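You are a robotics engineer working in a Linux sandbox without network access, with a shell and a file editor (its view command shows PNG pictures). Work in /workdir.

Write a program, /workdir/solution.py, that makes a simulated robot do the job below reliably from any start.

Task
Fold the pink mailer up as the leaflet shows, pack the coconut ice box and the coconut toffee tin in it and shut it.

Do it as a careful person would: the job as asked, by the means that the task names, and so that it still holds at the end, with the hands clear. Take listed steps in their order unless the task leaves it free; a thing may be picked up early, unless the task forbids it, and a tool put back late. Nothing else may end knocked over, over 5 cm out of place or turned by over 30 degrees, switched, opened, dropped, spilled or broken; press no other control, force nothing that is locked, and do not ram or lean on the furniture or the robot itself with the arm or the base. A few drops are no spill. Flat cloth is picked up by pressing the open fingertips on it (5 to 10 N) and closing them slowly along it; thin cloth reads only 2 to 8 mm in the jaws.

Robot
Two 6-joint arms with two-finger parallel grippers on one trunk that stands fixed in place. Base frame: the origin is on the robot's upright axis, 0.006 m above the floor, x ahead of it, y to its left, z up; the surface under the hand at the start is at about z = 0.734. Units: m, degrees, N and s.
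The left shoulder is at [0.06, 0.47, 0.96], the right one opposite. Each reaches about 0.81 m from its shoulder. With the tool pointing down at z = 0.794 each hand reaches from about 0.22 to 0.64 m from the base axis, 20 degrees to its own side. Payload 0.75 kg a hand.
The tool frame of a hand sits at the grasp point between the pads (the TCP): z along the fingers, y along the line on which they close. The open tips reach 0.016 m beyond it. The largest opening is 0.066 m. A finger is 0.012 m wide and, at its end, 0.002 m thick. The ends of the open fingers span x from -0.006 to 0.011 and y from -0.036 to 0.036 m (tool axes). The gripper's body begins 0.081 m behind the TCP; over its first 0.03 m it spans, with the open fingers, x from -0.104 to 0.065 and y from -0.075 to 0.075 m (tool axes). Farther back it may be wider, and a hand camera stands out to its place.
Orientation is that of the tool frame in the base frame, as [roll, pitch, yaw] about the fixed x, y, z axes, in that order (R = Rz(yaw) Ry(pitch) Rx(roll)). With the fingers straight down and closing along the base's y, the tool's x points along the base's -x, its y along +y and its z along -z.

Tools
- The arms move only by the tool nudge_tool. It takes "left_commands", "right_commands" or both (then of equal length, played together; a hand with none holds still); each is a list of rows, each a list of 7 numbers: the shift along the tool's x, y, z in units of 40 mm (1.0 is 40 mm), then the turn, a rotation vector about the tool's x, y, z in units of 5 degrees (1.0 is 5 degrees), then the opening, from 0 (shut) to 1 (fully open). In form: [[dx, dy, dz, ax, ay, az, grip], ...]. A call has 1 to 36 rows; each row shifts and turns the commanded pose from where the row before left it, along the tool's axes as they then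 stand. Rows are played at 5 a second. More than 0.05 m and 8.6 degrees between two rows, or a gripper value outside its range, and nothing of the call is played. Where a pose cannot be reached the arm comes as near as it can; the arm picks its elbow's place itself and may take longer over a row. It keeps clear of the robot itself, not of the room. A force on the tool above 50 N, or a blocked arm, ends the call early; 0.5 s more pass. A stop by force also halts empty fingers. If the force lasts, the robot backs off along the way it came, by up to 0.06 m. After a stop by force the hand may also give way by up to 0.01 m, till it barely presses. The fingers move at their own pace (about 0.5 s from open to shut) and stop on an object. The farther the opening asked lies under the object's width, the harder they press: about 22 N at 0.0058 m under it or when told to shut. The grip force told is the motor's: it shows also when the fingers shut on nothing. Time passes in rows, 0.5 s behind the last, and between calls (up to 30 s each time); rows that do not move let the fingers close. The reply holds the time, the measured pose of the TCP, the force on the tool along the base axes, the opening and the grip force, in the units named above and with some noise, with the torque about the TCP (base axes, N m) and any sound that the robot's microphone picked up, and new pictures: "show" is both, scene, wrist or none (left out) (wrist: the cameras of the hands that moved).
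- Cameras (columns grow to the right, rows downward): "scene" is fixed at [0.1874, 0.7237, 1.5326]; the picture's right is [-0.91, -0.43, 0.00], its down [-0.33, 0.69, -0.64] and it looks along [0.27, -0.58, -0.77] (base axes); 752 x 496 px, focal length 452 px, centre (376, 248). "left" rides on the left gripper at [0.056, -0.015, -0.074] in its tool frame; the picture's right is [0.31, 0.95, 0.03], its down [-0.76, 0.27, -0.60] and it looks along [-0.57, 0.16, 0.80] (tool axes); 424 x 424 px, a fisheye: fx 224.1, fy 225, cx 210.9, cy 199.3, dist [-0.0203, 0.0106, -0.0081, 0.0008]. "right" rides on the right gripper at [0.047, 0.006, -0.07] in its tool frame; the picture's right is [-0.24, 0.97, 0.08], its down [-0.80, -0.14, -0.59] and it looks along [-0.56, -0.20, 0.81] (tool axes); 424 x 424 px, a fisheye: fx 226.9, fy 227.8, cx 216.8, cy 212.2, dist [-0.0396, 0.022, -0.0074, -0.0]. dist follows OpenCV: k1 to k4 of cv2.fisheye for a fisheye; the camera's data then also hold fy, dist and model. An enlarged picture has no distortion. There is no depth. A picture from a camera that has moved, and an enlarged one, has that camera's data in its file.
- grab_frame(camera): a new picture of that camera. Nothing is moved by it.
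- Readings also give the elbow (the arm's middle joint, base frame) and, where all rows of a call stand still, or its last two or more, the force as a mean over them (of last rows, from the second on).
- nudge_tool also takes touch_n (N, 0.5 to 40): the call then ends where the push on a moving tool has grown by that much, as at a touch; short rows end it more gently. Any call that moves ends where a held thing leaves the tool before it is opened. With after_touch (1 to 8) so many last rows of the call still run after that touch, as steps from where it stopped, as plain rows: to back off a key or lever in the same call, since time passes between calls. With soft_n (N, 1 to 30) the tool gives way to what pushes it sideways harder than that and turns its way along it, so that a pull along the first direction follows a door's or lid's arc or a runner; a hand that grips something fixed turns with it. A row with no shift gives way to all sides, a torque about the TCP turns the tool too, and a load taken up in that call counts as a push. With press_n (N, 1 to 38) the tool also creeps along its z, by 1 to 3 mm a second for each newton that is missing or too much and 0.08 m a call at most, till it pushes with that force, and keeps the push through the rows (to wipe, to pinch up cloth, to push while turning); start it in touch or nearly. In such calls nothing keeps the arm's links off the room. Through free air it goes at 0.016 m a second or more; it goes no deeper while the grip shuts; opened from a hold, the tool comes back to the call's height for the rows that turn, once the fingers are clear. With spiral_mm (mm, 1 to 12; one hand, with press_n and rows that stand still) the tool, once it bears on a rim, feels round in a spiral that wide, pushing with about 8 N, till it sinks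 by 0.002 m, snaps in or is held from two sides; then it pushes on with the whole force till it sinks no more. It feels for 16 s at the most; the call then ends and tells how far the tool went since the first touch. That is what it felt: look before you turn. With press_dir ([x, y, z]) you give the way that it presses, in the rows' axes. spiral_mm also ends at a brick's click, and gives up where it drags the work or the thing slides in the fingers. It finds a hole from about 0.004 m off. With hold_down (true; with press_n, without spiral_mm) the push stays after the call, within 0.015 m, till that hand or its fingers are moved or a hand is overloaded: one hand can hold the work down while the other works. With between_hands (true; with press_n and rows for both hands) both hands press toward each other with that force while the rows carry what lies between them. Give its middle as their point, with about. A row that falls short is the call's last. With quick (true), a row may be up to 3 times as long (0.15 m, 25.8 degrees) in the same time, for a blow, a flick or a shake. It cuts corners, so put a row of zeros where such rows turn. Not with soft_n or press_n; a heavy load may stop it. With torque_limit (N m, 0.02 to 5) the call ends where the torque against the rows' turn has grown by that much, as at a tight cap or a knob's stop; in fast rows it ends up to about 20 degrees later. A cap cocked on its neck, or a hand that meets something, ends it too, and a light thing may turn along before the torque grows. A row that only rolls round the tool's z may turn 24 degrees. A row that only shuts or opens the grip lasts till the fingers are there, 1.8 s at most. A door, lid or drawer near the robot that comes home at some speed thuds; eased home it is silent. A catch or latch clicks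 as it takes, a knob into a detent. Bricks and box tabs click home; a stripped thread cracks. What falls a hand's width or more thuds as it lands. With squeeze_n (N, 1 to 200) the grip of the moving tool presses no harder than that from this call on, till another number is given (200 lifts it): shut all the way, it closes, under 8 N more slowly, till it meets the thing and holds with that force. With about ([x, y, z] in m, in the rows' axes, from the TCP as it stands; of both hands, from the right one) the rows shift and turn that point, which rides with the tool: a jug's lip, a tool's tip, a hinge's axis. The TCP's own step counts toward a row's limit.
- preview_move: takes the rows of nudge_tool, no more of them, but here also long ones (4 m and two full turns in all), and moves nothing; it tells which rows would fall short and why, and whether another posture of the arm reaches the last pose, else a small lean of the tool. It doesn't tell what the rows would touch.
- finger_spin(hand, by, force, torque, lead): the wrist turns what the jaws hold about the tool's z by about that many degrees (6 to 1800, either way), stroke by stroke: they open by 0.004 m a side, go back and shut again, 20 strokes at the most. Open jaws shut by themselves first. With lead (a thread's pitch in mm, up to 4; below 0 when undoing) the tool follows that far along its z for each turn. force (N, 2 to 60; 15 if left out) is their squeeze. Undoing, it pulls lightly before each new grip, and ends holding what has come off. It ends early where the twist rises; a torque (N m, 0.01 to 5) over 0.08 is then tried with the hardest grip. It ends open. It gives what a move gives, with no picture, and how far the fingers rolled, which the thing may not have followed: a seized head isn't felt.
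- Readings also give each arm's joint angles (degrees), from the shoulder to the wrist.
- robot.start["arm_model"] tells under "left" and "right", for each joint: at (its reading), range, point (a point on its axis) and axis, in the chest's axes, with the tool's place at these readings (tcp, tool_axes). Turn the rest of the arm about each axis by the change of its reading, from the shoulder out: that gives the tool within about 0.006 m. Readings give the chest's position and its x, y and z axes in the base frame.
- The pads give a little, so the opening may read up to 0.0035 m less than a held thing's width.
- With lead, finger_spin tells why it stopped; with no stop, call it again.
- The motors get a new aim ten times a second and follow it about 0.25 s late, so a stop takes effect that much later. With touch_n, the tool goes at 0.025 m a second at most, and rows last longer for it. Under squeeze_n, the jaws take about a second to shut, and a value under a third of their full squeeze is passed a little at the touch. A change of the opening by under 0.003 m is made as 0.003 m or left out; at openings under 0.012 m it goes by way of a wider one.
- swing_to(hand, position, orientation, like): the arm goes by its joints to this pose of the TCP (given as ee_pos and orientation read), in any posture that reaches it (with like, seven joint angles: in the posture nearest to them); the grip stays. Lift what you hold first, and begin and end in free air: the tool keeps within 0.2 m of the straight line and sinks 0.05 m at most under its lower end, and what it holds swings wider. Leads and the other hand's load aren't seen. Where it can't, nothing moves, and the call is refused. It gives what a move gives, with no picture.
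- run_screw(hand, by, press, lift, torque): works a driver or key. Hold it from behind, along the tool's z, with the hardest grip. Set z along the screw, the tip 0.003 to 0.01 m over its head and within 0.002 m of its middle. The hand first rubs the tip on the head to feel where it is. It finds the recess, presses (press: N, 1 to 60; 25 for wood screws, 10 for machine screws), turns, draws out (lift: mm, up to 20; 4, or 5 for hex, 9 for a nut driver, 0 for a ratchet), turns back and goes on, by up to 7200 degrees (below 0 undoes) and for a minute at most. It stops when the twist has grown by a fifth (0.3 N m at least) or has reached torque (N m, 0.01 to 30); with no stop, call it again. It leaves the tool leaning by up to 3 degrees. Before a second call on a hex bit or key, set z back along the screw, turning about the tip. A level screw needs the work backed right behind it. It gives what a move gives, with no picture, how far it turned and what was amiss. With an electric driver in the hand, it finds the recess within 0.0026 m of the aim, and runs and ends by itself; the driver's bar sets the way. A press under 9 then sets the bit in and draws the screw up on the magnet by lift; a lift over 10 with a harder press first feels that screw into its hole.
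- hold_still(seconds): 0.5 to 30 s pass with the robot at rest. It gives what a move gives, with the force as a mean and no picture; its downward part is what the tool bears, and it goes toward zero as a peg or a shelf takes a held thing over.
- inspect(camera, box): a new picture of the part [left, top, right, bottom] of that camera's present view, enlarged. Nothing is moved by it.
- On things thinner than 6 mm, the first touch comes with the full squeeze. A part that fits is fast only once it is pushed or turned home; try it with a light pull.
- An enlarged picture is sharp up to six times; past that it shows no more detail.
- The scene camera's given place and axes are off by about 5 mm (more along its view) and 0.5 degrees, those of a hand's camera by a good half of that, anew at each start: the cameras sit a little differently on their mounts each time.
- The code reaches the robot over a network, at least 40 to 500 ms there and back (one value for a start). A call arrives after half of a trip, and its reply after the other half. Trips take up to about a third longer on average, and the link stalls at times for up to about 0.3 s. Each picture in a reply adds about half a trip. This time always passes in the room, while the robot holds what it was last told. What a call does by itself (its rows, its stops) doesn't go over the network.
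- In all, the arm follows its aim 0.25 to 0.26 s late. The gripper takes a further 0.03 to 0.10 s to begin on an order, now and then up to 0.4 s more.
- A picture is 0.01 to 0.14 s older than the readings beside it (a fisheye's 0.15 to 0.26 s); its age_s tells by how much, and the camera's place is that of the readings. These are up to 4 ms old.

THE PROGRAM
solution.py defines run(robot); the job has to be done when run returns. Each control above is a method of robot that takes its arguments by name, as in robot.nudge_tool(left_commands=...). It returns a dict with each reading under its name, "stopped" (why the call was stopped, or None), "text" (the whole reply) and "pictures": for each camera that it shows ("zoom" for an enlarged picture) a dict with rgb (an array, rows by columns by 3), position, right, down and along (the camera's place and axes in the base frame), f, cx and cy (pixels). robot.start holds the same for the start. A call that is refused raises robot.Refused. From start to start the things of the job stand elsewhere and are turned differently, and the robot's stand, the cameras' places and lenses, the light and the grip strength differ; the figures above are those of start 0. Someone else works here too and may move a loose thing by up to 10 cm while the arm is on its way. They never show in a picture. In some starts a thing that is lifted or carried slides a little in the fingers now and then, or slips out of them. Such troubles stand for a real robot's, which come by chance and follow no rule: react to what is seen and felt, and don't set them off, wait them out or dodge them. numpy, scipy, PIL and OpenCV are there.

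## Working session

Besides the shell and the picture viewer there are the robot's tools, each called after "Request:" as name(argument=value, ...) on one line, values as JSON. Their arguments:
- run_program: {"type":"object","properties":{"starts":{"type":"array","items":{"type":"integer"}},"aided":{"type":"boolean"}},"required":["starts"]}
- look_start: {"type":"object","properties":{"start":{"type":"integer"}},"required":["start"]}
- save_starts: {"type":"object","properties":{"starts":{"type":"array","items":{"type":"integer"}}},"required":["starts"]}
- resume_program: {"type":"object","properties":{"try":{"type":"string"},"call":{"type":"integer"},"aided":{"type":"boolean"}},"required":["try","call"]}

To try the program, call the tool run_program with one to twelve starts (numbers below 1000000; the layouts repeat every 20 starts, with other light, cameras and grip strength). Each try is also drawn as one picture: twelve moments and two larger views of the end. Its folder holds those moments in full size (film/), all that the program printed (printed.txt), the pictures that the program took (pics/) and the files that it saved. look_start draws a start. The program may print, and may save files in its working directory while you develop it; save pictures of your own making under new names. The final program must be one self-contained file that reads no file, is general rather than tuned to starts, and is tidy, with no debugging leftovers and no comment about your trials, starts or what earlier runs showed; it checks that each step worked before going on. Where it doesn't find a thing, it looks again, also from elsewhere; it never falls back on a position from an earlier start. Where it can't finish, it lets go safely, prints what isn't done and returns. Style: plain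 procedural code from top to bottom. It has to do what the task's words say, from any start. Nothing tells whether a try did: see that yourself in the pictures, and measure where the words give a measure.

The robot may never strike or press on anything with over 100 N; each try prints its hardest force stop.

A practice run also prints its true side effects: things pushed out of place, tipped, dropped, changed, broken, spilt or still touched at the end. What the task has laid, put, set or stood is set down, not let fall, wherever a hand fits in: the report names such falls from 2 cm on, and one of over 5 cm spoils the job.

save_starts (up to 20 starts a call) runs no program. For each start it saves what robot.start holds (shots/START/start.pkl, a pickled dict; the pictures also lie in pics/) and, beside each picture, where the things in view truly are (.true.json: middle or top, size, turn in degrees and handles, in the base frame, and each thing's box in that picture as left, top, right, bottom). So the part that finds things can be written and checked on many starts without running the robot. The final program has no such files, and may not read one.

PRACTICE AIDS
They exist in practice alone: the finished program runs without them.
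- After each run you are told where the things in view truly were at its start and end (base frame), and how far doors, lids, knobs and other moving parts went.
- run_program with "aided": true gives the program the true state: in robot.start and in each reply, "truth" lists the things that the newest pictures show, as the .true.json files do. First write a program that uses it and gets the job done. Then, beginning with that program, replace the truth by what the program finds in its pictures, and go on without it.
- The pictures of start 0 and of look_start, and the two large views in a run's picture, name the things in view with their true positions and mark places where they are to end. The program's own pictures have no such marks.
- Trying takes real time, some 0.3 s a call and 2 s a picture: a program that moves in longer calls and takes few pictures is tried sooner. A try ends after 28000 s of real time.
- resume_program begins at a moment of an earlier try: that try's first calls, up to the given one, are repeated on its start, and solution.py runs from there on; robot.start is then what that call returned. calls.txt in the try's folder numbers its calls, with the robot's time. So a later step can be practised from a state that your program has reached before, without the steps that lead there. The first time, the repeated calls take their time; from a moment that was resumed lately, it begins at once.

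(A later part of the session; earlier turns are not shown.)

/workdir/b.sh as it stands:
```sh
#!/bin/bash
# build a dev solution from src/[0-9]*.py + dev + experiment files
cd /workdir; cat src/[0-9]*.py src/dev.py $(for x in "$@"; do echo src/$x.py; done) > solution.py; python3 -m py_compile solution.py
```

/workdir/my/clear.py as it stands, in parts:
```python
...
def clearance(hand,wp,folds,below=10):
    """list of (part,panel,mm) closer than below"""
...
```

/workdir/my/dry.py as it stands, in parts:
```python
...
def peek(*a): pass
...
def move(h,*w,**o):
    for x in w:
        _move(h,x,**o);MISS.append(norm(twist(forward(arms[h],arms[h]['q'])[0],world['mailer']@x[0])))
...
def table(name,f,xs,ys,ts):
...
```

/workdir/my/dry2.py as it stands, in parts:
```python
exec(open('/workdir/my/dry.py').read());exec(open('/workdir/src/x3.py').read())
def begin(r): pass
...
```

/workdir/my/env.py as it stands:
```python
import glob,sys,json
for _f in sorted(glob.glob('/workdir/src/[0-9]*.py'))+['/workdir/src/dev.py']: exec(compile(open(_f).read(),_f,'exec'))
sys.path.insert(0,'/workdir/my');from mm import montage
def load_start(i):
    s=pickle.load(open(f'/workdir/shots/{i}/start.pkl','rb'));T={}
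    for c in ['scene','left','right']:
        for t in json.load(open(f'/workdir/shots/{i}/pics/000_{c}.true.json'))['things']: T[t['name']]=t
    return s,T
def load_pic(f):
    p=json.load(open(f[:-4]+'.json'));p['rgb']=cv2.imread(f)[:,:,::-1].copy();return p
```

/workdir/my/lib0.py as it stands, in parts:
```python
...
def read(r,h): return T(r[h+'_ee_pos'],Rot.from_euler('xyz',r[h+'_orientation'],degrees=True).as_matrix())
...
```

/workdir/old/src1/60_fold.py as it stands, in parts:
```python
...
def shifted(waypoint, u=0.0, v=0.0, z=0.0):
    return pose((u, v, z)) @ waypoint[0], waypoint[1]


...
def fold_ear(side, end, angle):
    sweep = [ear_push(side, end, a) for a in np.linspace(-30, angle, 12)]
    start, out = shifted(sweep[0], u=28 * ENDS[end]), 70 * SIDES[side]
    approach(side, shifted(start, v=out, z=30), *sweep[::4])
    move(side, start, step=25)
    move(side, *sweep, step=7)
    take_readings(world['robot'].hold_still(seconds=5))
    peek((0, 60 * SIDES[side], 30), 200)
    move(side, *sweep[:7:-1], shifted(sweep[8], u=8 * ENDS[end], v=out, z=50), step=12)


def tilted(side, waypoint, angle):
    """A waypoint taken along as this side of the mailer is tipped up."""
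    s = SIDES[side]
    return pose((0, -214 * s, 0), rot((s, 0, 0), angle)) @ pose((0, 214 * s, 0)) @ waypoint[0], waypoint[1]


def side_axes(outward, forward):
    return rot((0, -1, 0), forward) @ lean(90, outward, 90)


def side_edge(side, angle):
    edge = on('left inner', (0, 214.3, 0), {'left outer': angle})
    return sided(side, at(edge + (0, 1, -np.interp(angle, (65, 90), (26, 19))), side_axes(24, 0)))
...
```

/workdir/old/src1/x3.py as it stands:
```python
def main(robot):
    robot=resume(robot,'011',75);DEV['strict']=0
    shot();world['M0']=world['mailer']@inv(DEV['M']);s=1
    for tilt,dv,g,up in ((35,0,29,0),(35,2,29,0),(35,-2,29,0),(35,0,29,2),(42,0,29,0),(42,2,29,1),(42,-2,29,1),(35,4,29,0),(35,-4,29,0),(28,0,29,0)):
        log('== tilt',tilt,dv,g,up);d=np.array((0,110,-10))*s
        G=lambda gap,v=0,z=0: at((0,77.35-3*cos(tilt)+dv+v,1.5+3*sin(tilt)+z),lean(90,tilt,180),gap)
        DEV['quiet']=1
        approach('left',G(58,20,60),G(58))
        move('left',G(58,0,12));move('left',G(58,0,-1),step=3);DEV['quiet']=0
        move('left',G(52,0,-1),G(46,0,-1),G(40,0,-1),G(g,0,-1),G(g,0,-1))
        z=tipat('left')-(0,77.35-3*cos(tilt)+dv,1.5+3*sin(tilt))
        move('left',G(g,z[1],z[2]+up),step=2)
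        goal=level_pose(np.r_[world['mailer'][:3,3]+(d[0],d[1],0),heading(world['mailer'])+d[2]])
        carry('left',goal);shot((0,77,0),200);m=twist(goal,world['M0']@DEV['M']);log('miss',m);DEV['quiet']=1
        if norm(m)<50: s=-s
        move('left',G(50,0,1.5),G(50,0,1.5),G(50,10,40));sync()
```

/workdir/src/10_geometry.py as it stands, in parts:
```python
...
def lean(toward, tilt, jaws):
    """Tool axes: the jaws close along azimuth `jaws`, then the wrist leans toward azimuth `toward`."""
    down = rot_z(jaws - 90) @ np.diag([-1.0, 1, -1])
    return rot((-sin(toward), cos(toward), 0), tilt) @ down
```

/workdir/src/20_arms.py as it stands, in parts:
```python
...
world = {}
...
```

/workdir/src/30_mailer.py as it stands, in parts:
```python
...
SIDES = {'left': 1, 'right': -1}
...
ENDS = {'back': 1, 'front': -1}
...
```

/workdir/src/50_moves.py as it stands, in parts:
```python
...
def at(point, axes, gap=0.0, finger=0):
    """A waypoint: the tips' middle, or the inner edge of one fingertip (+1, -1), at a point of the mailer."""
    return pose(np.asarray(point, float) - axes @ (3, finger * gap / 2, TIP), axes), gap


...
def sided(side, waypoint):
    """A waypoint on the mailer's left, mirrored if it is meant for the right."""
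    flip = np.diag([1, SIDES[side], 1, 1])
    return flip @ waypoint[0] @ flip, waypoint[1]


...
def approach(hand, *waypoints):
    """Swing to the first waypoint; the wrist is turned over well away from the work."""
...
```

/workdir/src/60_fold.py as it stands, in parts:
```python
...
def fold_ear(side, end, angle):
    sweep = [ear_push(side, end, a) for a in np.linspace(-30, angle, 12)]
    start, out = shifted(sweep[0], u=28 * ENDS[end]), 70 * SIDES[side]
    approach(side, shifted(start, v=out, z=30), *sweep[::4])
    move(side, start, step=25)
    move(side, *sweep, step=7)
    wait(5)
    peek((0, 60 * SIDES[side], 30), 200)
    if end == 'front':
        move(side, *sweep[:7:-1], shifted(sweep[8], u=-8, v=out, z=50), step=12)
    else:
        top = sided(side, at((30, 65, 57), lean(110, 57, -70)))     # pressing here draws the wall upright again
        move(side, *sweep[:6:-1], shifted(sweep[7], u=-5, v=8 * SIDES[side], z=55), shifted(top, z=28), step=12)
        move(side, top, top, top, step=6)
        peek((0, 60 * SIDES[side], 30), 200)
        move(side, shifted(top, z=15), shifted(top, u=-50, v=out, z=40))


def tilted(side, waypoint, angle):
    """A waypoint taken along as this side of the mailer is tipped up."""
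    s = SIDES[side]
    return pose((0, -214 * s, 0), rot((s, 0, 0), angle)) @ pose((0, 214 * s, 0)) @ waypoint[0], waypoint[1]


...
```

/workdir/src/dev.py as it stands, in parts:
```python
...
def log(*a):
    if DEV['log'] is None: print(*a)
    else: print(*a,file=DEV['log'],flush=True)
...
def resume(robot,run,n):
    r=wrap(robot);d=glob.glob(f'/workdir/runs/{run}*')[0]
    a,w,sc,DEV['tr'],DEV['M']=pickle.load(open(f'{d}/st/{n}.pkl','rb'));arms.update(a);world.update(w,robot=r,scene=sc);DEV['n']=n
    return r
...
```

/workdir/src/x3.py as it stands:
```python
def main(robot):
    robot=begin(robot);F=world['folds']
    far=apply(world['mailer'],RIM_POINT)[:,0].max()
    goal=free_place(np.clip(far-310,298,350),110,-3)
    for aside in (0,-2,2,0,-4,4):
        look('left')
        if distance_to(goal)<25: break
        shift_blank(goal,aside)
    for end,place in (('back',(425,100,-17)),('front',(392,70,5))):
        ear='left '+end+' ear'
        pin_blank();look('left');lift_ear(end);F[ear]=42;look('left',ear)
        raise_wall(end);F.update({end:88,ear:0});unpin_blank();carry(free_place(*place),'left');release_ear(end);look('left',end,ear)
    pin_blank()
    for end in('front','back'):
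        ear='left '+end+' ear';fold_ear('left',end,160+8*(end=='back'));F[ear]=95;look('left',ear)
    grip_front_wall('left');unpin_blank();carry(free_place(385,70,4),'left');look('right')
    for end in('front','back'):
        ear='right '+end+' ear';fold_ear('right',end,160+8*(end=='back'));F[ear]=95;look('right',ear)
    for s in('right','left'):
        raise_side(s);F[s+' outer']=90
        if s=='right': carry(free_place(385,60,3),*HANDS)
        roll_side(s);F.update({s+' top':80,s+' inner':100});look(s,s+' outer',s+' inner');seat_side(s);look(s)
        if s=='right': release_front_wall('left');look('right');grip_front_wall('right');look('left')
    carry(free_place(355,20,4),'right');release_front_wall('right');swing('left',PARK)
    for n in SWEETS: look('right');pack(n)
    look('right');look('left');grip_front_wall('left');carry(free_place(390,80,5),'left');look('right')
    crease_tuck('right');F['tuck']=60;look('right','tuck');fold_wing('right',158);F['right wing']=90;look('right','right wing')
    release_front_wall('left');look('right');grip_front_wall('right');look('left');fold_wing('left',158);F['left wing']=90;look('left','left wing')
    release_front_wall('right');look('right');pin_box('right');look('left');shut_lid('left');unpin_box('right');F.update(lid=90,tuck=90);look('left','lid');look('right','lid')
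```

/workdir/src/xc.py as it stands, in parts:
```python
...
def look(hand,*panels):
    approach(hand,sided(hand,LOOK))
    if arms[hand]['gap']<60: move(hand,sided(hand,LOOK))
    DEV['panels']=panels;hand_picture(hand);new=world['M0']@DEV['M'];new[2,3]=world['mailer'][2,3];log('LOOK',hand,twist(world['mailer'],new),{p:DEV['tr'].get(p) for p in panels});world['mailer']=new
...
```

```bash
cd /workdir; W=175 ./G 9 | awk '/fold_ear l/{f=1} f' | sed -n '8,110p' | cut -c1-140
```

```text
165 313s fold_ear l [108.5 110.7 32.2] err [-2.2 -0.4 -1.7] F [-3 0 2] w0.0 [1 38 114 92 53 129]
166 319s fold_ear l [45.3 43.8 33.4] err [-1.4 0.5 -2.5] F [-4 1 3] w0.0 [13 34 127 110 49 118]
 T 168 ([0.378, 0.183, 0.746], -2.0, 0) back=67 LFE=95 LBE=157 RFE=-11 RBE=-9
169 328s fold_ear l [30 65 85] err [-1.1 -0.1 -0.9] F [-4 1 2] w0.0 [9 22 132 101 49 126]
170 330s fold_ear l [30 65 57] err [0.1 -2.3 5] F [-6 1 10] w0.0 [9 27 132 105 50 120]
 T 171 ([0.378, 0.182, 0.746], -3.0, 0) back=67 LFE=95 LBE=94 RFE=-11 RBE=-9
172 333s fold_ear l [-20 135 97] err [2.1 1.8 1.1] F [6 0 -4] w0.0 [-6 14 143 89 55 123]
176 340s look l [-60 135 180] err [0 -0.3 1.1] F [3 -1 0] w65.9 [21 -21 139 21 38 -32]
 T 178 ([0.378, 0.183, 0.746], -2.0, 0) front=85 back=68 LFE=95 LBE=92 RFE=-11 RBE=-9 RW=1
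LOOK left [0 1 0 0 0 0] {'left back ear': 92.5}
181 346s grip_front_wall l [-56.5 55.5 75.3] err [-1.1 0.9 -1.9] F [-3 1 1] w50.2 [23 11 133 54 37 75]
182 349s grip_front_wall l [-56.5 38 45] err [-0.7 0.7 -1.8] F [-4 3 2] w2.1 [26 17 132 62 32 68]
183 351s unpin_blank r [0 -140 23] err [1 0.1 1.6] F [3 5 -3] w55.2 [53 48 75 33 38 -66]
184 353s unpin_blank r [-0 -220 93] err [0.6 2.8 2.4] F [4 5 -2] w65.9 [47 31 92 35 41 -73]
185 354s carry l [-63.2 13 45] err [0.3 -0.1 0.2] F [4 -2 -2] w2.1 [32 16 133 67 26 74]
 T 188 ([0.376, 0.164, 0.747], 5.0, 1) front=89 back=68 LFE=95 LBE=92 RFE=-11 RW=1
LOOK right [1.5 -0.6 0 0 0 0.7] {}
193 367s fold_ear r [-105.8 -113.9 28] err [0.9 -1.6 -0.3] F [-2 -4 3] w0.0 [57 42 104 106 34 -135]
194 373s fold_ear r [-50 -42.9 28] err [2 -1.9 0.3] F [-3 -6 3] w17.0 [57 53 78 84 32 -109]
 T 196 ([0.379, 0.167, 0.747], 6.0, 1) front=88 back=68 LFE=95 LBE=92 RFE=162 RBE=-9
197 383s fold_ear r [-49.4 -138.9 78] err [2.2 0.6 1] F [4 4 -4] w46.8 [49 37 99 87 38 -119]
201 391s look r [-60 -135 180] err [-0.4 0.9 0] F [0 -4 0] w65.9 [66 26 81 -13 47 23]
 T 203 ([0.378, 0.166, 0.747], 6.0, 1) front=88 back=68 LFE=95 LBE=92 RFE=96 RW=1
LOOK right [2 2 0 0 0 1] {'right front ear': 96.0}
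208 401s fold_ear r [108.5 -110.7 32.2] err [-1.2 0.7 -2.4] F [-5 -4 2] w0.0 [45 59 66 81 28 170]
209 407s fold_ear r [45.3 -43.8 33.4] err [-0.8 0 2] F [-5 -5 3] w0.0 [54 58 67 86 20 171]
 T 211 ([0.378, 0.166, 0.747], 6.0, 1) front=88 back=65 LFE=95 LBE=92 RFE=96 RBE=150 RW=1
212 417s fold_ear r [30 -65 85] err [-1.6 1.5 -1.5] F [-4 -5 2] w0.0 [54 48 78 87 20 170]
213 419s fold_ear r [30 -65 57] err [-2 4.9 6.2] F [-4 -3 6] w0.0 [54 51 77 94 20 162]
 T 214 ([0.378, 0.166, 0.747], 6.0, 1) front=88 back=65 LFE=95 LBE=92 RFE=96 RBE=90 RW=1
215 421s fold_ear r [-20 -135 97] err [0.1 0.3 2.8] F [3 5 -3] w0.0 [53 33 103 113 23 140]
219 431s look r [-60 -135 180] err [-0.8 0.5 -0] F [-4 -6 -1] w65.9 [65 27 80 -12 48 21]
 T 221 ([0.377, 0.165, 0.747], 6.0, 1) front=88 back=66 LFE=95 LBE=92 RFE=96 RBE=88
LOOK right [-1 -1 0 0 0 0] {'right back ear': 88.2}
224 436s raise_side l [-56.5 49.8 77.8] err [1.9 -0.8 0.3] F [4 -3 -3] w2.1 [25 11 138 85 34 54]
225 438s raise_side r [0 -207.6 58.6] err [-2.4 -1.1 -0.3] F [-5 -4 1] w0.0 [46 39 83 22 46 27]
226 441s raise_side l [-56.5 38 45] err [-0.4 1.5 -1.7] F [-4 7 7] w2.1 [32 16 133 69 25 75]
226 441s raise_side r [0 -185.6 58.6] err [0.7 -2.8 -1.4] F [-5 -8 2] w0.0 [48 42 78 20 48 30]
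 T 227 ([0.379, 0.167, 0.746], 8.0, 0) front=89 back=66 LFE=95 LBE=92 LO=1 LT=1 RFE=96 RBE=88 RO=21 RT=13 RI=12
228 445s raise_side r [-0 -85.8 113.5] err [0.1 -0.3 0.3] F [-7 -9 0] w0.0 [56 53 44 12 66 48]
 T 229 ([0.38, 0.167, 0.746], 8.0, 0) front=89 back=66 LFE=95 LBE=92 LO=1 LT=1 RFE=96 RBE=88 RO=75 RT=21 RI=8 RW=1
230 449s carry l [-57.7 -66 45] err [-0.3 1.3 -1.2] F [-3 4 0] w2.1 [45 25 116 54 25 100]
230 449s carry r [-7 -192.3 113.5] err [1 1.4 0.6] F [5 5 -2] w0.0 [48 34 79 18 52 36]
231 452s roll_side r [2.6 -57.7 60.4] err [-1 3.7 3.7] F [0 1 4] w58.6 [58 39 81 -12 37 60]
232 456s roll_side r [-1.5 -71.8 17.8] err [3.1 10.6 20.3] F [-6 -10 15] w40.1 [66 53 61 -36 65 81]
233 458s roll_side r [-0 -82 13] err [-0.6 18.2 26] F [1 10 8] w40.1 [66 51 64 -36 63 83]
 T 234 ([0.388, 0.059, 0.746], 3.0, 0) front=88 back=66 LFE=95 LBE=92 LO=1 LT=1 RFE=96 RBE=90 RO=90 RT=27 RI=110 RW=1
235 460s roll_side r [-0 -82 13] err [0.5 17.3 26.8] F [-1 8 8] w41.8 [66 51 64 -36 62 83]
 T 236 ([0.388, 0.058, 0.746], 4.0, 0) front=88 back=66 LFE=95 LBE=92 LO=1 LT=1 RFE=96 RBE=89 RO=89 RT=26 RI=110 RW=1
237 463s roll_side r [-0 -82 13] err [0.4 16.5 26.9] F [-1 2 4] w42.2 [66 51 65 -36 62 83]
 T 238 ([0.388, 0.056, 0.746], 3.0, 0) front=88 back=66 LFE=94 LBE=92 LO=1 LT=1 RFE=96 RBE=89 RO=89 RT=24 RI=111 RW=1
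239 465s roll_side r [-0 -82 13] err [0.2 15.8 26.9] F [-5 1 4] w42.6 [66 51 65 -36 63 83]
 T 240 ([0.387, 0.055, 0.746], 3.0, 0) front=88 back=66 LFE=94 LBE=92 LO=1 LT=1 RFE=96 RBE=89 RO=89 RT=24 RI=111 RW=1
241 468s roll_side r [-0 -82 13] err [0.4 15.4 26.8] F [-3 2 7] w42.6 [66 51 65 -36 63 83]
 T 242 ([0.388, 0.055, 0.746], 3.0, 0) front=88 back=66 LFE=94 LBE=92 LO=0 LT=1 RFE=96 RBE=89 RO=89 RT=24 RI=111 RW=1
243 471s roll_side r [-0 -82 13] err [0.8 14.8 26.9] F [-2 5 7] w42.0 [66 51 65 -36 63 83]
244 474s roll_side r [-0 -92 3] err [1 24.6 37.3] F [-1 10 11] w39.7 [66 50 67 -38 60 85]
 T 245 ([0.388, 0.055, 0.746], 3.0, 0) front=88 back=67 LFE=94 LBE=92 LO=0 LT=1 RFE=96 RBE=89 RO=89 RT=24 RI=112 RW=1
 ! 246 ['stopped in row 11 (right hand): the held thing left the tool; the commanded pose is now the measured one']
247 479s roll_side r [-25 -74 93] err [-0.1 1.1 0.6] F [3 4 -3] w34.0 [68 45 65 -34 72 80]
249 482s look r [-60 -135 180] err [0.5 -0.5 1.2] F [2 3 -2] w65.5 [58 10 105 -11 39 17]
 T 251 ([0.385, 0.04, 0.765], 2.0, 13) front=89 back=68 LFE=94 LBE=92 LO=13 LT=1 LI=1 RFE=96 RBE=88 RO=52 RT=31 RI=67
LOOK right [-0.2 -18.7 0 0 0 -1.3] {'right outer': 51.7, 'right inner': 66.8}
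253 487s seat_side r [-0 -78 77] err [-1.8 -0.8 3.7] F [-7 -9 3] w0.0 [62 38 79 -28 54 -15]
254 488s seat_side r [0 -78 67] err [0.6 2 7.8] F [-3 -2 8] w0.0 [62 39 79 -29 53 -14]
255 490s seat_side r [-10.1 -91.7 39.5] err [7.8 7 25.5] F [-2 -5 25] w0.0 [62 39 80 -29 54 -14]
 T 256 ([0.395, 0.064, 0.752], 9.0, 4) front=86 back=67 LFE=94 LBE=92 LO=1 LT=1 RFE=96 RBE=88 RO=62 RT=56 RI=52 RW=1
257 494s seat_side r [-30 -178 127] err [1.8 1.5 0.7] F [4 6 0] w0.0 [58 17 104 -29 48 -16]
259 497s look r [-60 -135 180] err [1.2 0.2 1.6] F [4 4 -1] w65.9 [58 7 109 -12 37 19]
 T 261 ([0.388, 0.057, 0.752], 4.0, 4) front=88 back=68 LFE=94 LBE=92 LO=1 LT=1 LI=1 RFE=96 RBE=88 RO=51 RT=31 RI=67
 T 262 ([0.388, 0.056, 0.752], 4.0, 4) front=88 back=68 LFE=94 LBE=92 LO=1 LT=1 LI=1 RFE=96 RBE=88 RO=51 RT=31 RI=67
LOOK right [3.1 16 0 0 0 2] {}
263 501s release_front_wall l [-56.5 143 122.9] err [-0 -5.1 9.1] F [4 -3 -1] w65.9 [33 3 128 45 36 100]
 T 266 ([0.389, 0.054, 0.746], 3.0, 0) front=88 LFE=94 LBE=92 LT=1 LI=1 RFE=96 RO=51 RT=31 RI=67 RW=1
LOOK right [1 -2 0 0 0 -1] {}
269 508s grip_front_wall r [-56.5 -55.5 75.3] err [-2.1 -2.8 1.8] F [-3 -3 2] w50.0 [53 32 94 30 36 118]
270 511s grip_front_wall r [-56.5 -38 45] err [-0.6 3.3 3.2] F [-3 -3 3] w2.5 [55 38 90 32 33 117]
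 T 273 ([0.392, 0.021, 0.749], 3.0, 4) front=91 back=78 lid=-0 LFE=94 LBE=92 RFE=96 RBE=89 RO=51 RT=31 RI=66 RW=1
LOOK left [2.8 -33 0 0 0 0] {}
276 519s raise_side r [-56.5 -49.8 77.8] err [-1.1 1.9 2.6] F [3 5 -3] w2.5 [48 29 105 61 32 84]
277 521s raise_side l [-0 207.6 58.6] err [-1.7 0.5 -1.1] F [-3 2 2] w0.0 [25 19 119 40 36 4]
278 524s raise_side r [-56.5 -38 45] err [-0.6 2.1 3.4] F [-4 -4 4] w2.5 [52 34 97 36 32 110]
278 524s raise_side l [-0 185.6 58.6] err [-0.6 0.6 -0.9] F [-5 2 1] w0.0 [28 21 116 39 36 8]
 T 279 ([0.395, -0.013, 0.751], 3.0, 5) front=92 back=78 LFE=94 LBE=92 LO=1 LT=1 LI=1 RFE=96 RBE=89 RO=51 RT=31 RI=66
280 528s raise_side l [0 85.8 113.5] err [-0.5 2 -1.1] F [-4 4 -1] w0.0 [39 22 100 28 44 32]
 T 281 ([0.395, -0.013, 0.751], 3.0, 5) front=92 back=78 LFE=94 LBE=92 LO=1 LT=1 RFE=96 RBE=89 RO=51 RT=31 RI=66
282 532s roll_side l [2.6 57.7 60.4] err [0.6 -1.1 1.4] F [2 -2 3] w60.9 [51 29 101 -7 27 65]
283 536s roll_side l [-1.5 71.8 17.8] err [0 -1.9 0.6] F [-3 6 2] w36.5 [60 43 85 -32 56 93]
284 537s roll_side l [-0 82 13] err [-1.9 -8.8 5.5] F [3 -14 0] w0.6 [60 42 87 -33 53 95]
 T 285 ([0.39, -0.008, 0.748], 4.0, 1) front=88 back=77 LFE=68 LBE=92 LO=1 LT=1 LI=1 RFE=96 RBE=89 RO=51 RI=66
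286 540s roll_side l [-0 92 3] err [2.5 -5.1 10.1] F [2 -5 0] w14.7 [59 41 90 -35 51 95]
 T 287 ([0.39, -0.008, 0.747], 3.0, 2) front=89 LFE=52 LBE=92 LO=1 LT=1 LI=1 RFE=96 RBE=89 RO=51 RT=31 RI=66
288 543s roll_side l [-25 74 93] err [0.4 0.4 -0.4] F [-1 1 -4] w34.4 [62 33 88 -30 63 90]
290 546s look l [-60 135 180] err [1.5 0.4 1.8] F [2 -5 0] w65.9 [51 -1 120 -5 35 21]
 T 292 ([0.391, -0.009, 0.747], 5.0, 1) front=88 back=76 lid=-0 LFE=76 LBE=92 RFE=96 RBE=89 RO=52 RT=31 RI=66 RW=1
LOOK left [-1.2 -30 0 0 0 2] {'left outer': 0.3, 'left inner': 0.8}
294 551s seat_side l [-0 78 77] err [-2.2 0.7 -1.6] F [-3 5 1] w0.0 [59 34 87 -23 52 -5]
295 553s seat_side l [0 78 67] err [-0.2 0.5 -0.3] F [0 -1 2] w0.0 [59 35 87 -24 51 -5]
296 554s seat_side l [-9.2 94.6 35.5] err [5 -14.7 24.2] F [0 -1 18] w0.0 [59 36 87 -23 51 -3]
 T 297 ([0.391, -0.009, 0.747], 5.0, 1) front=89 back=76 LFE=76 LBE=92 LT=1 RFE=96 RBE=89 RO=52 RT=31 RI=66
298 558s seat_side l [-30 178 127] err [2.2 -0.7 0.8] F [2 -5 0] w0.0 [56 13 111 -24 48 -6]
300 561s look l [-60 135 180] err [-0.6 -0.9 1.1] F [3 -5 0] w65.9 [56 3 115 -10 37 31]
 T 302 ([0.391, -0.009, 0.747], 4.0, 1) front=89 back=76 lid=-0 LFE=76 LBE=92 RFE=96 RBE=89 RO=52 RT=31 RI=66
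```

```bash
cd /workdir && python3 - <<'E'
s=open('src/60_fold.py').read()
old=s[s.index("    if end == 'front':\n        move(side, *sweep[:7:-1]"):s.index("def tilted(")]
new='''    move(side, *sweep[:7:-1], shifted(sweep[8], u=8 * ENDS[end], v=out, z=50), step=12)


def square_back_wall(side):
    """Folding its ears leans the back wall outward; a push behind the lid's wing stands it up again."""
    push, out = sided(side, at((72, 105, 120), lean(110, 57, -70))), 50 * SIDES[side]
    behind = shifted(push, u=88, z=-12)
    approach(side, shifted(push, u=-30, v=out), shifted(behind, v=out), behind, push)
    move(side, shifted(behind, v=out), behind, step=25)
    move(side, push, push, push, push, step=8)
    peek((50, 0, 90), 250)
    move(side, shifted(push, u=12), shifted(push, u=12, v=out), shifted(push, u=-50, v=1.4 * out), step=20)


'''
s=s.replace(old,new);open('src/60_fold.py','w').write(s)
s=open('src/x3.py').read()
s=s.replace("    for s in('right','left'):\n","    square_back_wall('right');look('right','back')\n    for s in('right','left'):\n")
open('src/x3.py','w').write(s)
E
cat > my/t.py <<'E'
exec(open('/workdir/my/dry.py').read())
p = at((72, 105, 120), lean(110, 57, -70))
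for b,u,v,z in ((90,0,0,0),(92,0,0,0),(94,0,0,0),(96,0,0,0),(65,88,0,-12),(60,88,0,-12),(55,88,0,-12),(65,50,50,-8),(90,0,50,0),(90,-30,50,0)):
    f={'back':b,'front':88,'left front ear':95,'left back ear':92}
    print(b,u,v,z,clearance('left',shifted(p,u,v,z),f,30))
table('sq',lambda:square_back_wall('right'),(370,385,400),(70,130,190),(-3,4,9))
E
python3 my/t.py
```

```text
90 0 0 0 f+1/lid:25 f-1/lid:25 f+1/LW:-9 f-1/LW:-7
92 0 0 0 f+1/lid:27 f-1/lid:27 f+1/LW:-6 f-1/LW:-4
94 0 0 0 f+1/lid:29 f-1/lid:30 f+1/LW:-2 f-1/LW:-1
96 0 0 0 f+1/LW:2 f-1/LW:3
65 88 0 -12 f+1/LW:11 f-1/LW:11
60 88 0 -12 f+1/lid:30 f+1/LW:3 f-1/LW:3
55 88 0 -12 f+1/lid:26 f-1/lid:26 f+1/LW:-3 f-1/LW:-4
65 50 50 -8 f+1/LW:21 f-1/LW:19
90 0 50 0 f+1/LW:22 f-1/LW:22
90 -30 50 0 f+1/LW:25 f-1/LW:22
== sq turns (-3, 4, 9)
370 y70: . . . | y130: . . . | y190: p12 . m5
385 y70: . . . | y130: . . . | y190: p13 . m10
400 y70: . . . | y130: . . . | y190: . m4 m17
```

```bash
cd /workdir && python3 - <<'E'
s=open('src/x3.py').read()
i=s.index("    square_back_wall")
open('src/x1.py','w').write("def main(robot):\n    robot=resume(robot,'034_start9',221);F=world['folds']\n"+s[i:])
E
./b.sh xc x1; ls runs/034_start9/st | grep -E '^22[0-2]'; sed -n '219,224p' runs/034_start9/calls.txt | cut -c1-80
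```

```text
220.pkl
221.pkl
222.pkl
219 430.6 s nudge_tool
220 431.8 s hold_still
221 432.0 s grab_frame
222 432.3 s inspect
223 434.1 s swing_to
224 436.1 s nudge_tool
```

Request:
resume_program(try="034_start9", call=221, aided=true)

```text
start 9: the program ran to its end; ended at 891 s after 263 calls; force stops 0; side effects: none; picture: runs/035_start9/film.png
truly, at the start (base frame, m): pink mailer middle [0.362, 0.153, 0.746], turned -83.0 degrees; coconut ice box middle [0.469, -0.195, 0.758], turned -132.0 degrees; pink mailer inside top [0.366, 0.153, 0.747], turned -83.0 degrees; coconut toffee tin middle [0.411, -0.145, 0.758], turned -154.0 degrees; pink mailer left outer wall middle [0.349, 0.267, 0.746], turned to -0.0 degrees (shut 90.0, open 0.0); pink mailer left back ear middle [0.436, 0.267, 0.746], turned to 0.0 degrees (shut 90.0, open 0.0); pink mailer left wall top middle [0.345, 0.301, 0.746], turned to 0.0 degrees (shut 90.0, open 0.0); pink mailer back wall middle [0.45, 0.163, 0.746], turned to -0.0 degrees (shut 90.0, open 0.0); black sweets tray middle [0.441, -0.159, 0.75], turned -154.0 degrees; pink mailer left inner wall middle [0.341, 0.335, 0.746], turned to 0.0 degrees (shut 90.0, open 0.0); pink mailer left front ear middle [0.264, 0.247, 0.746], turned to -0.0 degrees (shut 90.0, open 0.0); pink mailer left lid wing middle [0.525, 0.267, 0.746], turned to 0.0 degrees (shut 90.0, open 0.0); pink mailer front wall middle [0.275, 0.142, 0.746], turned to 0.0 degrees (shut 90.0, open 0.0); pink mailer lid middle [0.536, 0.173, 0.746], turned to -0.0 degrees (shut 90.0, open 0.0); pink mailer right inner wall middle [0.384, -0.03, 0.746], turned to 0.0 degrees (shut 90.0, open 0.0); pink mailer right back ear middle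 [0.461, 0.058, 0.746], turned to 0.0 degrees (shut 90.0, open 0.0)
truly, at the end (base frame, m): pink mailer middle [0.316, 0.087, 0.746], turned -85.0 degrees; coconut ice box middle [0.311, 0.112, 0.758], turned 9.0 degrees; pink mailer inside top [0.319, 0.087, 0.747], turned -85.0 degrees; coconut toffee tin middle [0.339, 0.048, 0.757], turned 169.0 degrees; pink mailer left lid wing middle [0.332, 0.167, 0.859], turned to 75.3 degrees (shut 90.0, open 0.0); pink mailer right lid wing middle [0.348, 0.007, 0.859], turned to 61.3 degrees (shut 90.0, open 0.0); pink mailer tuck flap middle [0.323, 0.088, 0.914], turned to 85.2 degrees (shut 90.0, open 0.0); pink mailer left wall top middle [0.308, 0.167, 0.809], turned to 93.7 degrees (shut 90.0, open 0.0); pink mailer right wall top middle [0.323, 0.007, 0.809], turned to 93.8 degrees (shut 90.0, open 0.0); pink mailer lid middle [0.361, 0.091, 0.863], turned to 9.6 degrees (shut 90.0, open 0.0); pink mailer left outer wall middle [0.308, 0.17, 0.778], turned to 89.6 degrees (shut 90.0, open 0.0); pink mailer left inner wall middle [0.309, 0.163, 0.777], turned to 85.6 degrees (shut 90.0, open 0.0); pink mailer right front ear middle [0.291, 0.005, 0.776], turned to 89.5 degrees (shut 90.0, open 0.0); pink mailer right outer wall middle [0.323, 0.004, 0.778], turned to 89.6 degrees (shut 90.0, open 0.0); pink mailer right inner wall middle [0.322, 0.011, 0.777], turned to 85.5 degrees (shut 90.0, open 0.0); pink mailer front wall middle [0.259, 0.082, 0.777], turned to 89.9 degrees (shut 90.0, open 0.0)
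truly, parts that move: pink mailer left outer wall turns from 90 (shut) to 0 (open) degrees: -0 at the start, -0 to 90.4 on the way, 89.6 at the end; pink mailer left back ear turns from 90 (shut) to 0 (open) degrees: 0 at the start, -36.8 to 157 on the way, 89.5 at the end; pink mailer left wall top turns from 90 (shut) to 0 (open) degrees: 0 at the start, 0 to 99 on the way, 93.7 at the end; pink mailer back wall turns from 90 (shut) to 0 (open) degrees: -0 at the start, -0.2 to 145.5 on the way, 90.9 at the end; pink mailer left inner wall turns from 90 (shut) to 0 (open) degrees: 0 at the start, -0.1 to 115 on the way, 85.6 at the end; pink mailer left front ear turns from 90 (shut) to 0 (open) degrees: -0 at the start, -37.9 to 163.6 on the way, 89.5 at the end; pink mailer left lid wing turns from 90 (shut) to 0 (open) degrees: 0 at the start, 0 to 131.4 on the way, 75.3 at the end; pink mailer front wall turns from 90 (shut) to 0 (open) degrees: 0 at the start, 0 to 147.3 on the way, 89.9 at the end
```

```bash
cd /workdir && cat > T <<'E'
#!/usr/bin/env python3
# T start from to [run]: compact log; truth lines show only what changed
import sys,glob,re
a=sys.argv;d=sorted(glob.glob(f'/workdir/runs/{a[4] if len(a)>4 else ""}*_start{a[1]}'))[-1];lo,hi=int(a[2]),int(a[3]);n=0;st={};pose=None
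import os;only=os.environ.get('O')
for l in open(d+'/log.txt'):
    l=re.sub(r'\s+',' ',l).replace('[ ','[').replace(' ]',']').strip();m=re.match(r'(?:T |! )?(\d+) ',l)
    if m and not l[len(m.group(1))+1:].startswith('['): n=int(m.group(1))
    if l.startswith('T '):
        p=re.search(r'\(\[(.*?)\], (.*?), (.*?)\)',l);o=''
        if p:
            q=[round(1000*float(x)) for x in p.group(1).split(',')][:2]+[round(float(p.group(2))),round(float(p.group(3)))]
            if pose is None or max(abs(x-y) for x,y in zip(q,pose))>1: o=f'@{q[0]},{q[1]},{q[2]}'+(f' tilt{q[3]}' if q[3] else '');pose=q
        for k,v in re.findall(r'(\w+)=(-?\d+)',l):
            if abs(st.get(k,0)-int(v))>2: o+=f' {k}={v}';st[k]=int(v)
        l=f'  T{n} {o}' if o else ''
    elif l.startswith('LOOK') and not os.environ.get('K'): l=''
    else:
        m=re.match(r'(\d+) \d+s (\w+) (\w) \[(.*?)\] err \[(.*?)\] F \[(.*?)\] (w\S+) (.*)',l)
        if m:
            f=lambda s:' '.join(str(round(float(x))) for x in s.split());big=max(abs(float(x)) for x in m.group(5).split())>3.5
            l=f'{m.group(1)} {m.group(2)} {m.group(3)} [{f(m.group(4))}] e[{f(m.group(5))}] F[{m.group(6)}] {m.group(7)}'+(' '+m.group(8) if os.environ.get('J') else '')
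            if only and not big: l=''
    if l and lo<=n<=hi: print(l[:170])
E
chmod +x T; O=1 ./T 9 221 375; ./T 9 376 500
```

```text
  T227 @378,164,5 front=89 back=92 LFE=94 LBE=92 RFE=94 RBE=88 RW=3
  T234  back=86
  T240  back=83 RO=24 RT=12 RI=10
  T242  RO=77 RT=18 RI=7
244 roll_side r [3 -58 60] e[0 4 4] F[-1 -1 5] w58.4
245 roll_side r [-2 -72 18] e[1 2 5] F[-3 -6 4] w37.4
246 roll_side r [0 -82 13] e[3 4 11] F[1 4 2] w12.6
  T247 @390,61,5 back=86 RFE=90 RO=90 RT=66 RI=114
248 roll_side r [0 -82 13] e[2 4 11] F[0 2 1] w12.4
250 roll_side r [0 -82 13] e[3 3 10] F[-2 -3 1] w12.2
  T251 @390,59,4
252 roll_side r [0 -82 13] e[3 3 10] F[-3 -2 2] w12.0
254 roll_side r [0 -82 13] e[3 2 10] F[-1 -1 2] w11.8
! 256 ['heard: click, click']
256 roll_side r [0 -92 3] e[1 10 16] F[1 10 2] w14.3
  T257 @387,57,3 RT=80 RI=100
266 seat_side r [-10 -93 32] e[9 15 33] F[3 12 24] w0.0
  T267 @385,56,3 RT=91 RI=90
  T277 @373,56,1
  T284 @375,56,1
  T290 @377,53,0 LO=20 LT=14 LI=14
  T292  LO=74 LT=24 LI=8
294 roll_side l [-2 72 18] e[1 -2 4] F[-2 5 3] w38.2
295 roll_side l [0 82 13] e[4 -4 10] F[-3 2 4] w12.0
  T296 @380,52,0 LFE=90 LO=90 LT=65 LI=115
297 roll_side l [0 82 13] e[4 -3 10] F[-2 1 4] w11.5
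! 299 ['heard: click, click']
299 roll_side l [0 92 3] e[1 -9 8] F[-1 -6 7] w14.1
  T300 @377,56,1 back=89 LT=83 LI=97
  T305 @375,57,1
309 seat_side l [-9 95 42] e[10 -14 24] F[3 -7 20] w0.0
  T310  LT=88 LI=91
  T322 @357,15,4
336 pack r [2 30 18] e[2 2 6] F[-3 -6 6] w50.2
337 pack r [2 30 18] e[2 2 6] F[-2 -1 0] w55.9
  T338 @358,23,2
360 pack r [-1 -25 33] e[0 3 5] F[1 6 9] w50.0
361 pack r [2 -29 19] e[2 6 14] F[2 7 14] w50.4
362 pack r [2 -29 19] e[3 6 12] F[2 5 12] w55.6
  T363 @361,25,6
  T370 @360,23,6 RW=-1
377 grip_front_wall l [-56 56 75] e[-2 1 1] F[-2 3 1] w50.2
378 grip_front_wall l [-56 38 45] e[-1 -1 0] F[-2 5 2] w2.3
379 carry l [-20 91 45] e[1 -1 0] F[3 -4 -4] w2.3
  T382 @392,79,6
387 crease_tuck r [60 -80 201] e[0 0 -1] F[-5 -3 1] w50.2
388 crease_tuck r [60 -46 201] e[1 0 0] F[-5 -4 3] w1.9
389 crease_tuck r [36 -46 163] e[-3 2 -2] F[-6 -2 2] w1.9
  T390 @395,80,6 tilt1 tuck=113 RW=-12
391 crease_tuck r [36 -46 187] e[-1 1 -1] F[-1 1 0] w1.9
392 crease_tuck r [36 -170 187] e[0 0 3] F[5 2 -3] w19.9
396 look r [-60 -135 180] e[0 1 0] F[-3 -5 -2] w65.7
403 fold_wing r [96 -107 108] e[-2 2 -1] F[-6 -4 3] w0.0
404 fold_wing r [46 -92 108] e[7 -5 1] F[-1 -5 0] w43.7
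  T405 @393,82,7 tilt1 lid=3 RW=41
406 fold_wing r [50 -38 108] e[12 -10 1] F[-4 -12 6] w19.1
  T408 @399,93,15 tilt1 RW=105
409 fold_wing r [49 -152 128] e[2 -1 0] F[5 3 -3] w44.3
413 look r [-60 -135 180] e[-1 0 -1] F[1 1 1] w65.9
  T415 @393,82,6 RW=63
417 release_front_wall l [-56 143 123] e[-1 1 -2] F[4 -3 -2] w65.9
  T420  tuck=59
423 grip_front_wall r [-56 -56 75] e[-2 0 0] F[-4 -5 2] w50.2
424 grip_front_wall r [-56 -38 45] e[4 5 8] F[-3 -2 7] w6.3
  T427 @384,102,21 front=85 lid=12 RW=68
432 fold_wing l [96 107 108] e[-1 1 0] F[-3 3 2] w0.0
433 fold_wing l [46 92 108] e[3 2 -1] F[-2 5 2] w43.9
  T434  LW=52
435 fold_wing l [50 38 108] e[8 3 0] F[2 6 3] w19.3
  T437 @393,91,8 tilt2 front=91 lid=7 LW=131 RW=85
438 fold_wing l [49 152 128] e[1 -1 1] F[3 -2 -4] w45.4
442 look l [-60 135 180] e[-1 1 -1] F[1 0 0] w65.9
  T444 @393,91,7 lid=3
446 release_front_wall r [-56 -143 123] e[3 2 1] F[5 3 -1] w65.9
  T449 @392,93,7 LW=77 RW=63
452 pin_box r [0 -81 77] e[-1 -2 1] F[-5 -5 0] w0.0
453 pin_box r [0 -81 66] e[0 0 2] F[2 1 2] w0.0
454 pin_box r [-6 -86 52] e[-1 0 0] F[1 1 1] w0.0
  T459 @392,96,7
462 shut_lid l [52 0 230] e[-2 -1 -1] F[-6 9 -4] w55.0
463 shut_lid l [38 0 165] e[0 -1 3] F[1 -2 4] w45.1
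  T464 @402,98,8 tuck=95
465 shut_lid l [-25 0 103] e[8 -5 18] F[3 -1 16] w37.8
  T466 @359,90,8 lid=22 tuck=146 LT=95 RT=94 RI=86
467 shut_lid l [-32 0 85] e[15 -9 36] F[4 2 27] w38.9
  T468 @354,87,7 tuck=154
469 shut_lid l [-57 0 54] e[6 -8 19] F[-3 8 18] w65.9
470 shut_lid l [-53 -1 61] e[2 -6 11] F[-1 -1 11] w65.9
  T472 @321,83,4 lid=16 tuck=99 LI=86
473 shut_lid l [-57 0 68] e[2 -2 5] F[0 0 0] w65.7
474 shut_lid l [-57 150 144] e[1 -2 2] F[3 -4 -1] w65.7
475 unpin_box r [0 -171 120] e[0 0 0] F[4 4 -2] w0.0
  T478 @316,87,5 lid=10 tuck=85
481 look r [-60 -135 180] e[-1 1 1] F[2 2 -3] w65.9
```

```bash
cd /workdir; ls runs/035_start9/pics | grep zoom.png | tr '\n' ' '; cat my/mm.py | head -20; J=1 ./T 9 403 406; grep fold_wing runs/030_start18/log.txt | cut -c1-170
```

```text
268_zoom.png 276_zoom.png 282_zoom.png 284_zoom.png 289_zoom.png 291_zoom.png 294_zoom.png 296_zoom.png 298_zoom.png 300_zoom.png 306_zoom.png 310_zoom.png 317_zoom.png 322_zoom.png 329_zoom.png 335_zoom.png 337_zoom.png 341_zoom.png 343_zoom.png 345_zoom.png 351_zoom.png 356_zoom.png 362_zoom.png 369_zoom.png 385_zoom.png 394_zoom.png 412_zoom.png 420_zoom.png 424_zoom.png 432_zoom.png 440_zoom.png 449_zoom.png 456_zoom.png 459_zoom.png 467_zoom.png 472_zoom.png 480_zoom.png 486_zoom.png 489_zoom.png 497_zoom.png 503_zoom.png 513_zoom.png 517_zoom.png 519_zoom.png 521_zoom.png 526_zoom.png 533_zoom.png 538_zoom.png import sys,cv2,numpy as np
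def montage(files,out,cols=3,w=500,label=True):
    ims=[]
    for f in files:
        im=cv2.imread(f) if isinstance(f,str) else f
        im=cv2.resize(im,(w,int(im.shape[0]*w/im.shape[1])),interpolation=cv2.INTER_AREA if w<im.shape[1] else cv2.INTER_CUBIC)
        if label and isinstance(f,str): cv2.putText(im,f.split('/')[-1][:-4],(4,14),0,.45,(0,255,255),1)
        ims.append(im)
    rows=[]
    for i in range(0,len(ims),cols):
        r=ims[i:i+cols];h=max(x.shape[0] for x in r)
        r=[np.pad(x,((0,h-x.shape[0]),(0,0),(0,0))) for x in r]+[np.zeros((h,w,3),np.uint8)]*(cols-len(r))
        rows.append(np.hstack(r))
    cv2.imwrite(out,np.vstack(rows))
if __name__=='__main__':
    montage(sys.argv[3:],'/workdir/my/a.png',int(sys.argv[1]),int(sys.argv[2]))
403 fold_wing r [96 -107 108] e[-2 2 -1] F[-6 -4 3] w0.0 [30 57 71 91 67 -123]
404 fold_wing r [46 -92 108] e[7 -5 1] F[-1 -5 0] w43.7 [33 51 84 97 65 -132]
  T405 @393,82,7 tilt1 lid=3 RW=41
406 fold_wing r [50 -38 108] e[12 -10 1] F[-4 -12 6] w19.1 [37 55 74 98 60 -126]
```

```bash
cd /workdir && d=runs/035_start9/pics; python3 my/mm.py 3 440 $d/385_zoom.png $d/412_zoom.png $d/449_zoom.png $d/456_zoom.png $d/459_zoom.png $d/486_zoom.png; cut -c1-150 runs/030_start18/log.txt | sed -E 's/ +/ /g' | sed -n '1,30p'; grep -n -A14 "def wing_push" runs/030_start18/solution.py | head -8
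```

```text
 T 234 ([0.396, 0.073, 0.733], 6.0, 0) front=90 back=89 lid=-2 LO=90 LT=81 LI=98 LW=1 RFE=90 RO=90 RT=76 RI=103
235 501s r [ -0. -78. 77.] err [-0.6 -1.9 -1.3] F [-5 -7 1] w0.0 [ 60 45 70 -21 55 -26]
236 502s r [ 0. -78. 67.] err [ 1. -0.6 1.7] F [1 2 4] w0.0 [ 59 46 69 -21 54 -26]
 ! 237 ['heard: click, click']
237 504s r [-12. -94.6 29.4] err [13.2 15.4 38.7] F [ 4 8 20] w0.0 [ 59 46 69 -21 54 -26]
 T 238 ([0.396, 0.073, 0.733], 6.0, 0) front=89 back=89 lid=-2 LO=90 LT=81 LI=98 RFE=90 RBE=90 RO=90 RT=83 RI=97
239 507s r [ -30. -178. 127.] err [ 1. -0.9 1.2] F [ 4 6 -1] w0.0 [ 55 23 98 -22 47 -27]
 T 240 ([0.396, 0.072, 0.733], 5.0, 0) front=89 back=89 lid=-2 LO=90 LT=81 LI=98 LW=1 RFE=90 RO=90 RT=84 RI=95
244 516s r [ 60. -80. 201.] err [-0.4 -0.8 -0.1] F [-5 -3 2] w50.4 [ 30 46 83 -72 -70 48]
245 519s r [ 60. -46. 201.] err [1.5 0.2 0.3] F [-7 -3 2] w2.0 [ 34 49 78 -70 -67 51]
246 525s r [ 36.1 -46. 162.7] err [-2.7 0.9 2. ] F [-7 -1 4] w1.7 [ 36 51 84 -66 -69 -76]
 T 247 ([0.397, 0.073, 0.733], 6.0, 0) front=89 back=89 lid=2 tuck=115 LO=90 LT=81 LI=98 RFE=90 RBE=90 RT=84 RI=95 RW=-16
248 528s r [ 36.5 -46. 187.4] err [-0.4 0.8 0.6] F [1 1 0] w1.7 [ 35 47 85 -67 -68 -18]
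249 530s r [ 36.5 -170. 187.4] err [ 1.3 -0.3 1.2] F [ 6 2 -3] w19.9 [ 21 41 99 -76 -79 -23]
 T 250 ([0.396, 0.073, 0.733], 6.0, 0) front=89 back=89 LO=90 LT=81 LI=98 LW=1 RFE=90 RO=90 RT=84 RI=95 RW=-3
252 534s r [ 95.7 -107.2 108. ] err [ 2.2 -1.1 -1.4] F [-7 -3 2] w0.0 [ 26 59 70 -84 -68 52]
253 537s r [ 46.1 -91.5 108. ] err [ 9. -7.2 1.9] F [-1 -6 1] w43.1 [ 29 52 84 -78 -66 43]
 T 254 ([0.397, 0.072, 0.736], 5.0, 3) front=91 back=91 lid=6 LO=90 LT=81 LI=98 RFE=90 RBE=90 RO=90 RT=84 RI=95 RW=30
255 541s r [ 50.4 -37.8 108. ] err [ 1.9 -4.2 -1.8] F [-6 -5 4] w13.7 [ 35 56 75 -77 -61 48]
 T 257 ([0.398, 0.074, 0.734], 6.0, 1) front=90 back=90 lid=-2 tuck=59 LO=90 LT=81 LI=98 RBE=90 RO=90 RT=84 RI=95 RW=159
258 550s r [ 49.2 -151. 128. ] err [0.3 0.8 2. ] F [ 5 2 -4] w44.2 [ 23 47 91 -83 -71 42]
 T 259 ([0.397, 0.073, 0.733], 6.0, 0) front=90 back=90 lid=-1 LO=90 LT=81 LI=98 LW=1 RFE=90 RBE=90 RO=90 RT=84 RW=90
260 552s l [-56.5 143. 122.9] err [ 0.7 -1.8 0.1] F [ 3 -3 -3] w30.2 [ 32 5 130 43 34 94]
 T 261 ([0.397, 0.073, 0.733], 6.0, 0) lid=-1 LFE=90 LO=90 LT=81 LI=98 LW=1 RFE=90 RBE=90 RO=90 RT=84 RI=95 RW=90
265 560s r [-56.5 -55.5 75.3] err [ 0. -0.7 -2.5] F [-5 -5 1] w50.4 [ 51 37 88 -144 -38 -70]
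266 563s r [-56.5 -38. 45. ] err [-0.1 0.6 -1.9] F [-5 -5 2] w2.2 [ 52 43 84 -142 -36 -71]
 T 267 ([0.398, 0.073, 0.733], 6.0, 0) front=90 back=90 LFE=90 LO=90 LT=81 LW=1 RFE=90 RBE=90 RO=90 RT=84 RI=95 RW=94
271 572s l [ 95.7 107.2 108. ] err [0.8 0.1 1.2] F [-3 2 3] w0.0 [ 11 43 105 -84 -73 35]
272 575s l [ 46.1 91.5 108. ] err [5.7 4.1 2.1] F [ 6 2 -4] w43.1 [ 15 40 115 -77 -72 28]
 T 273 ([0.397, 0.075, 0.735], 7.0, 2) front=91 lid=6 LO=90 LT=81 LI=98 LW=43 RFE=90 RBE=90 RO=90 RT=84 RI=95 RW=94
767:def wing_push(side, angle):
768-    """One fingertip on the outside of the wing, the other finger behind the lid."""
769-    point = on('left wing', (163, 110, 0), {'back': 90, 'left wing': angle})
770-    behind = np.interp(angle, (80, 110), (68, 58.5))
771-    return sided(side, at(point, lean(90, 80, 0), max(behind - point[0], 0), -1))
772-
773-
774-def fold_wing(side, angle):
```

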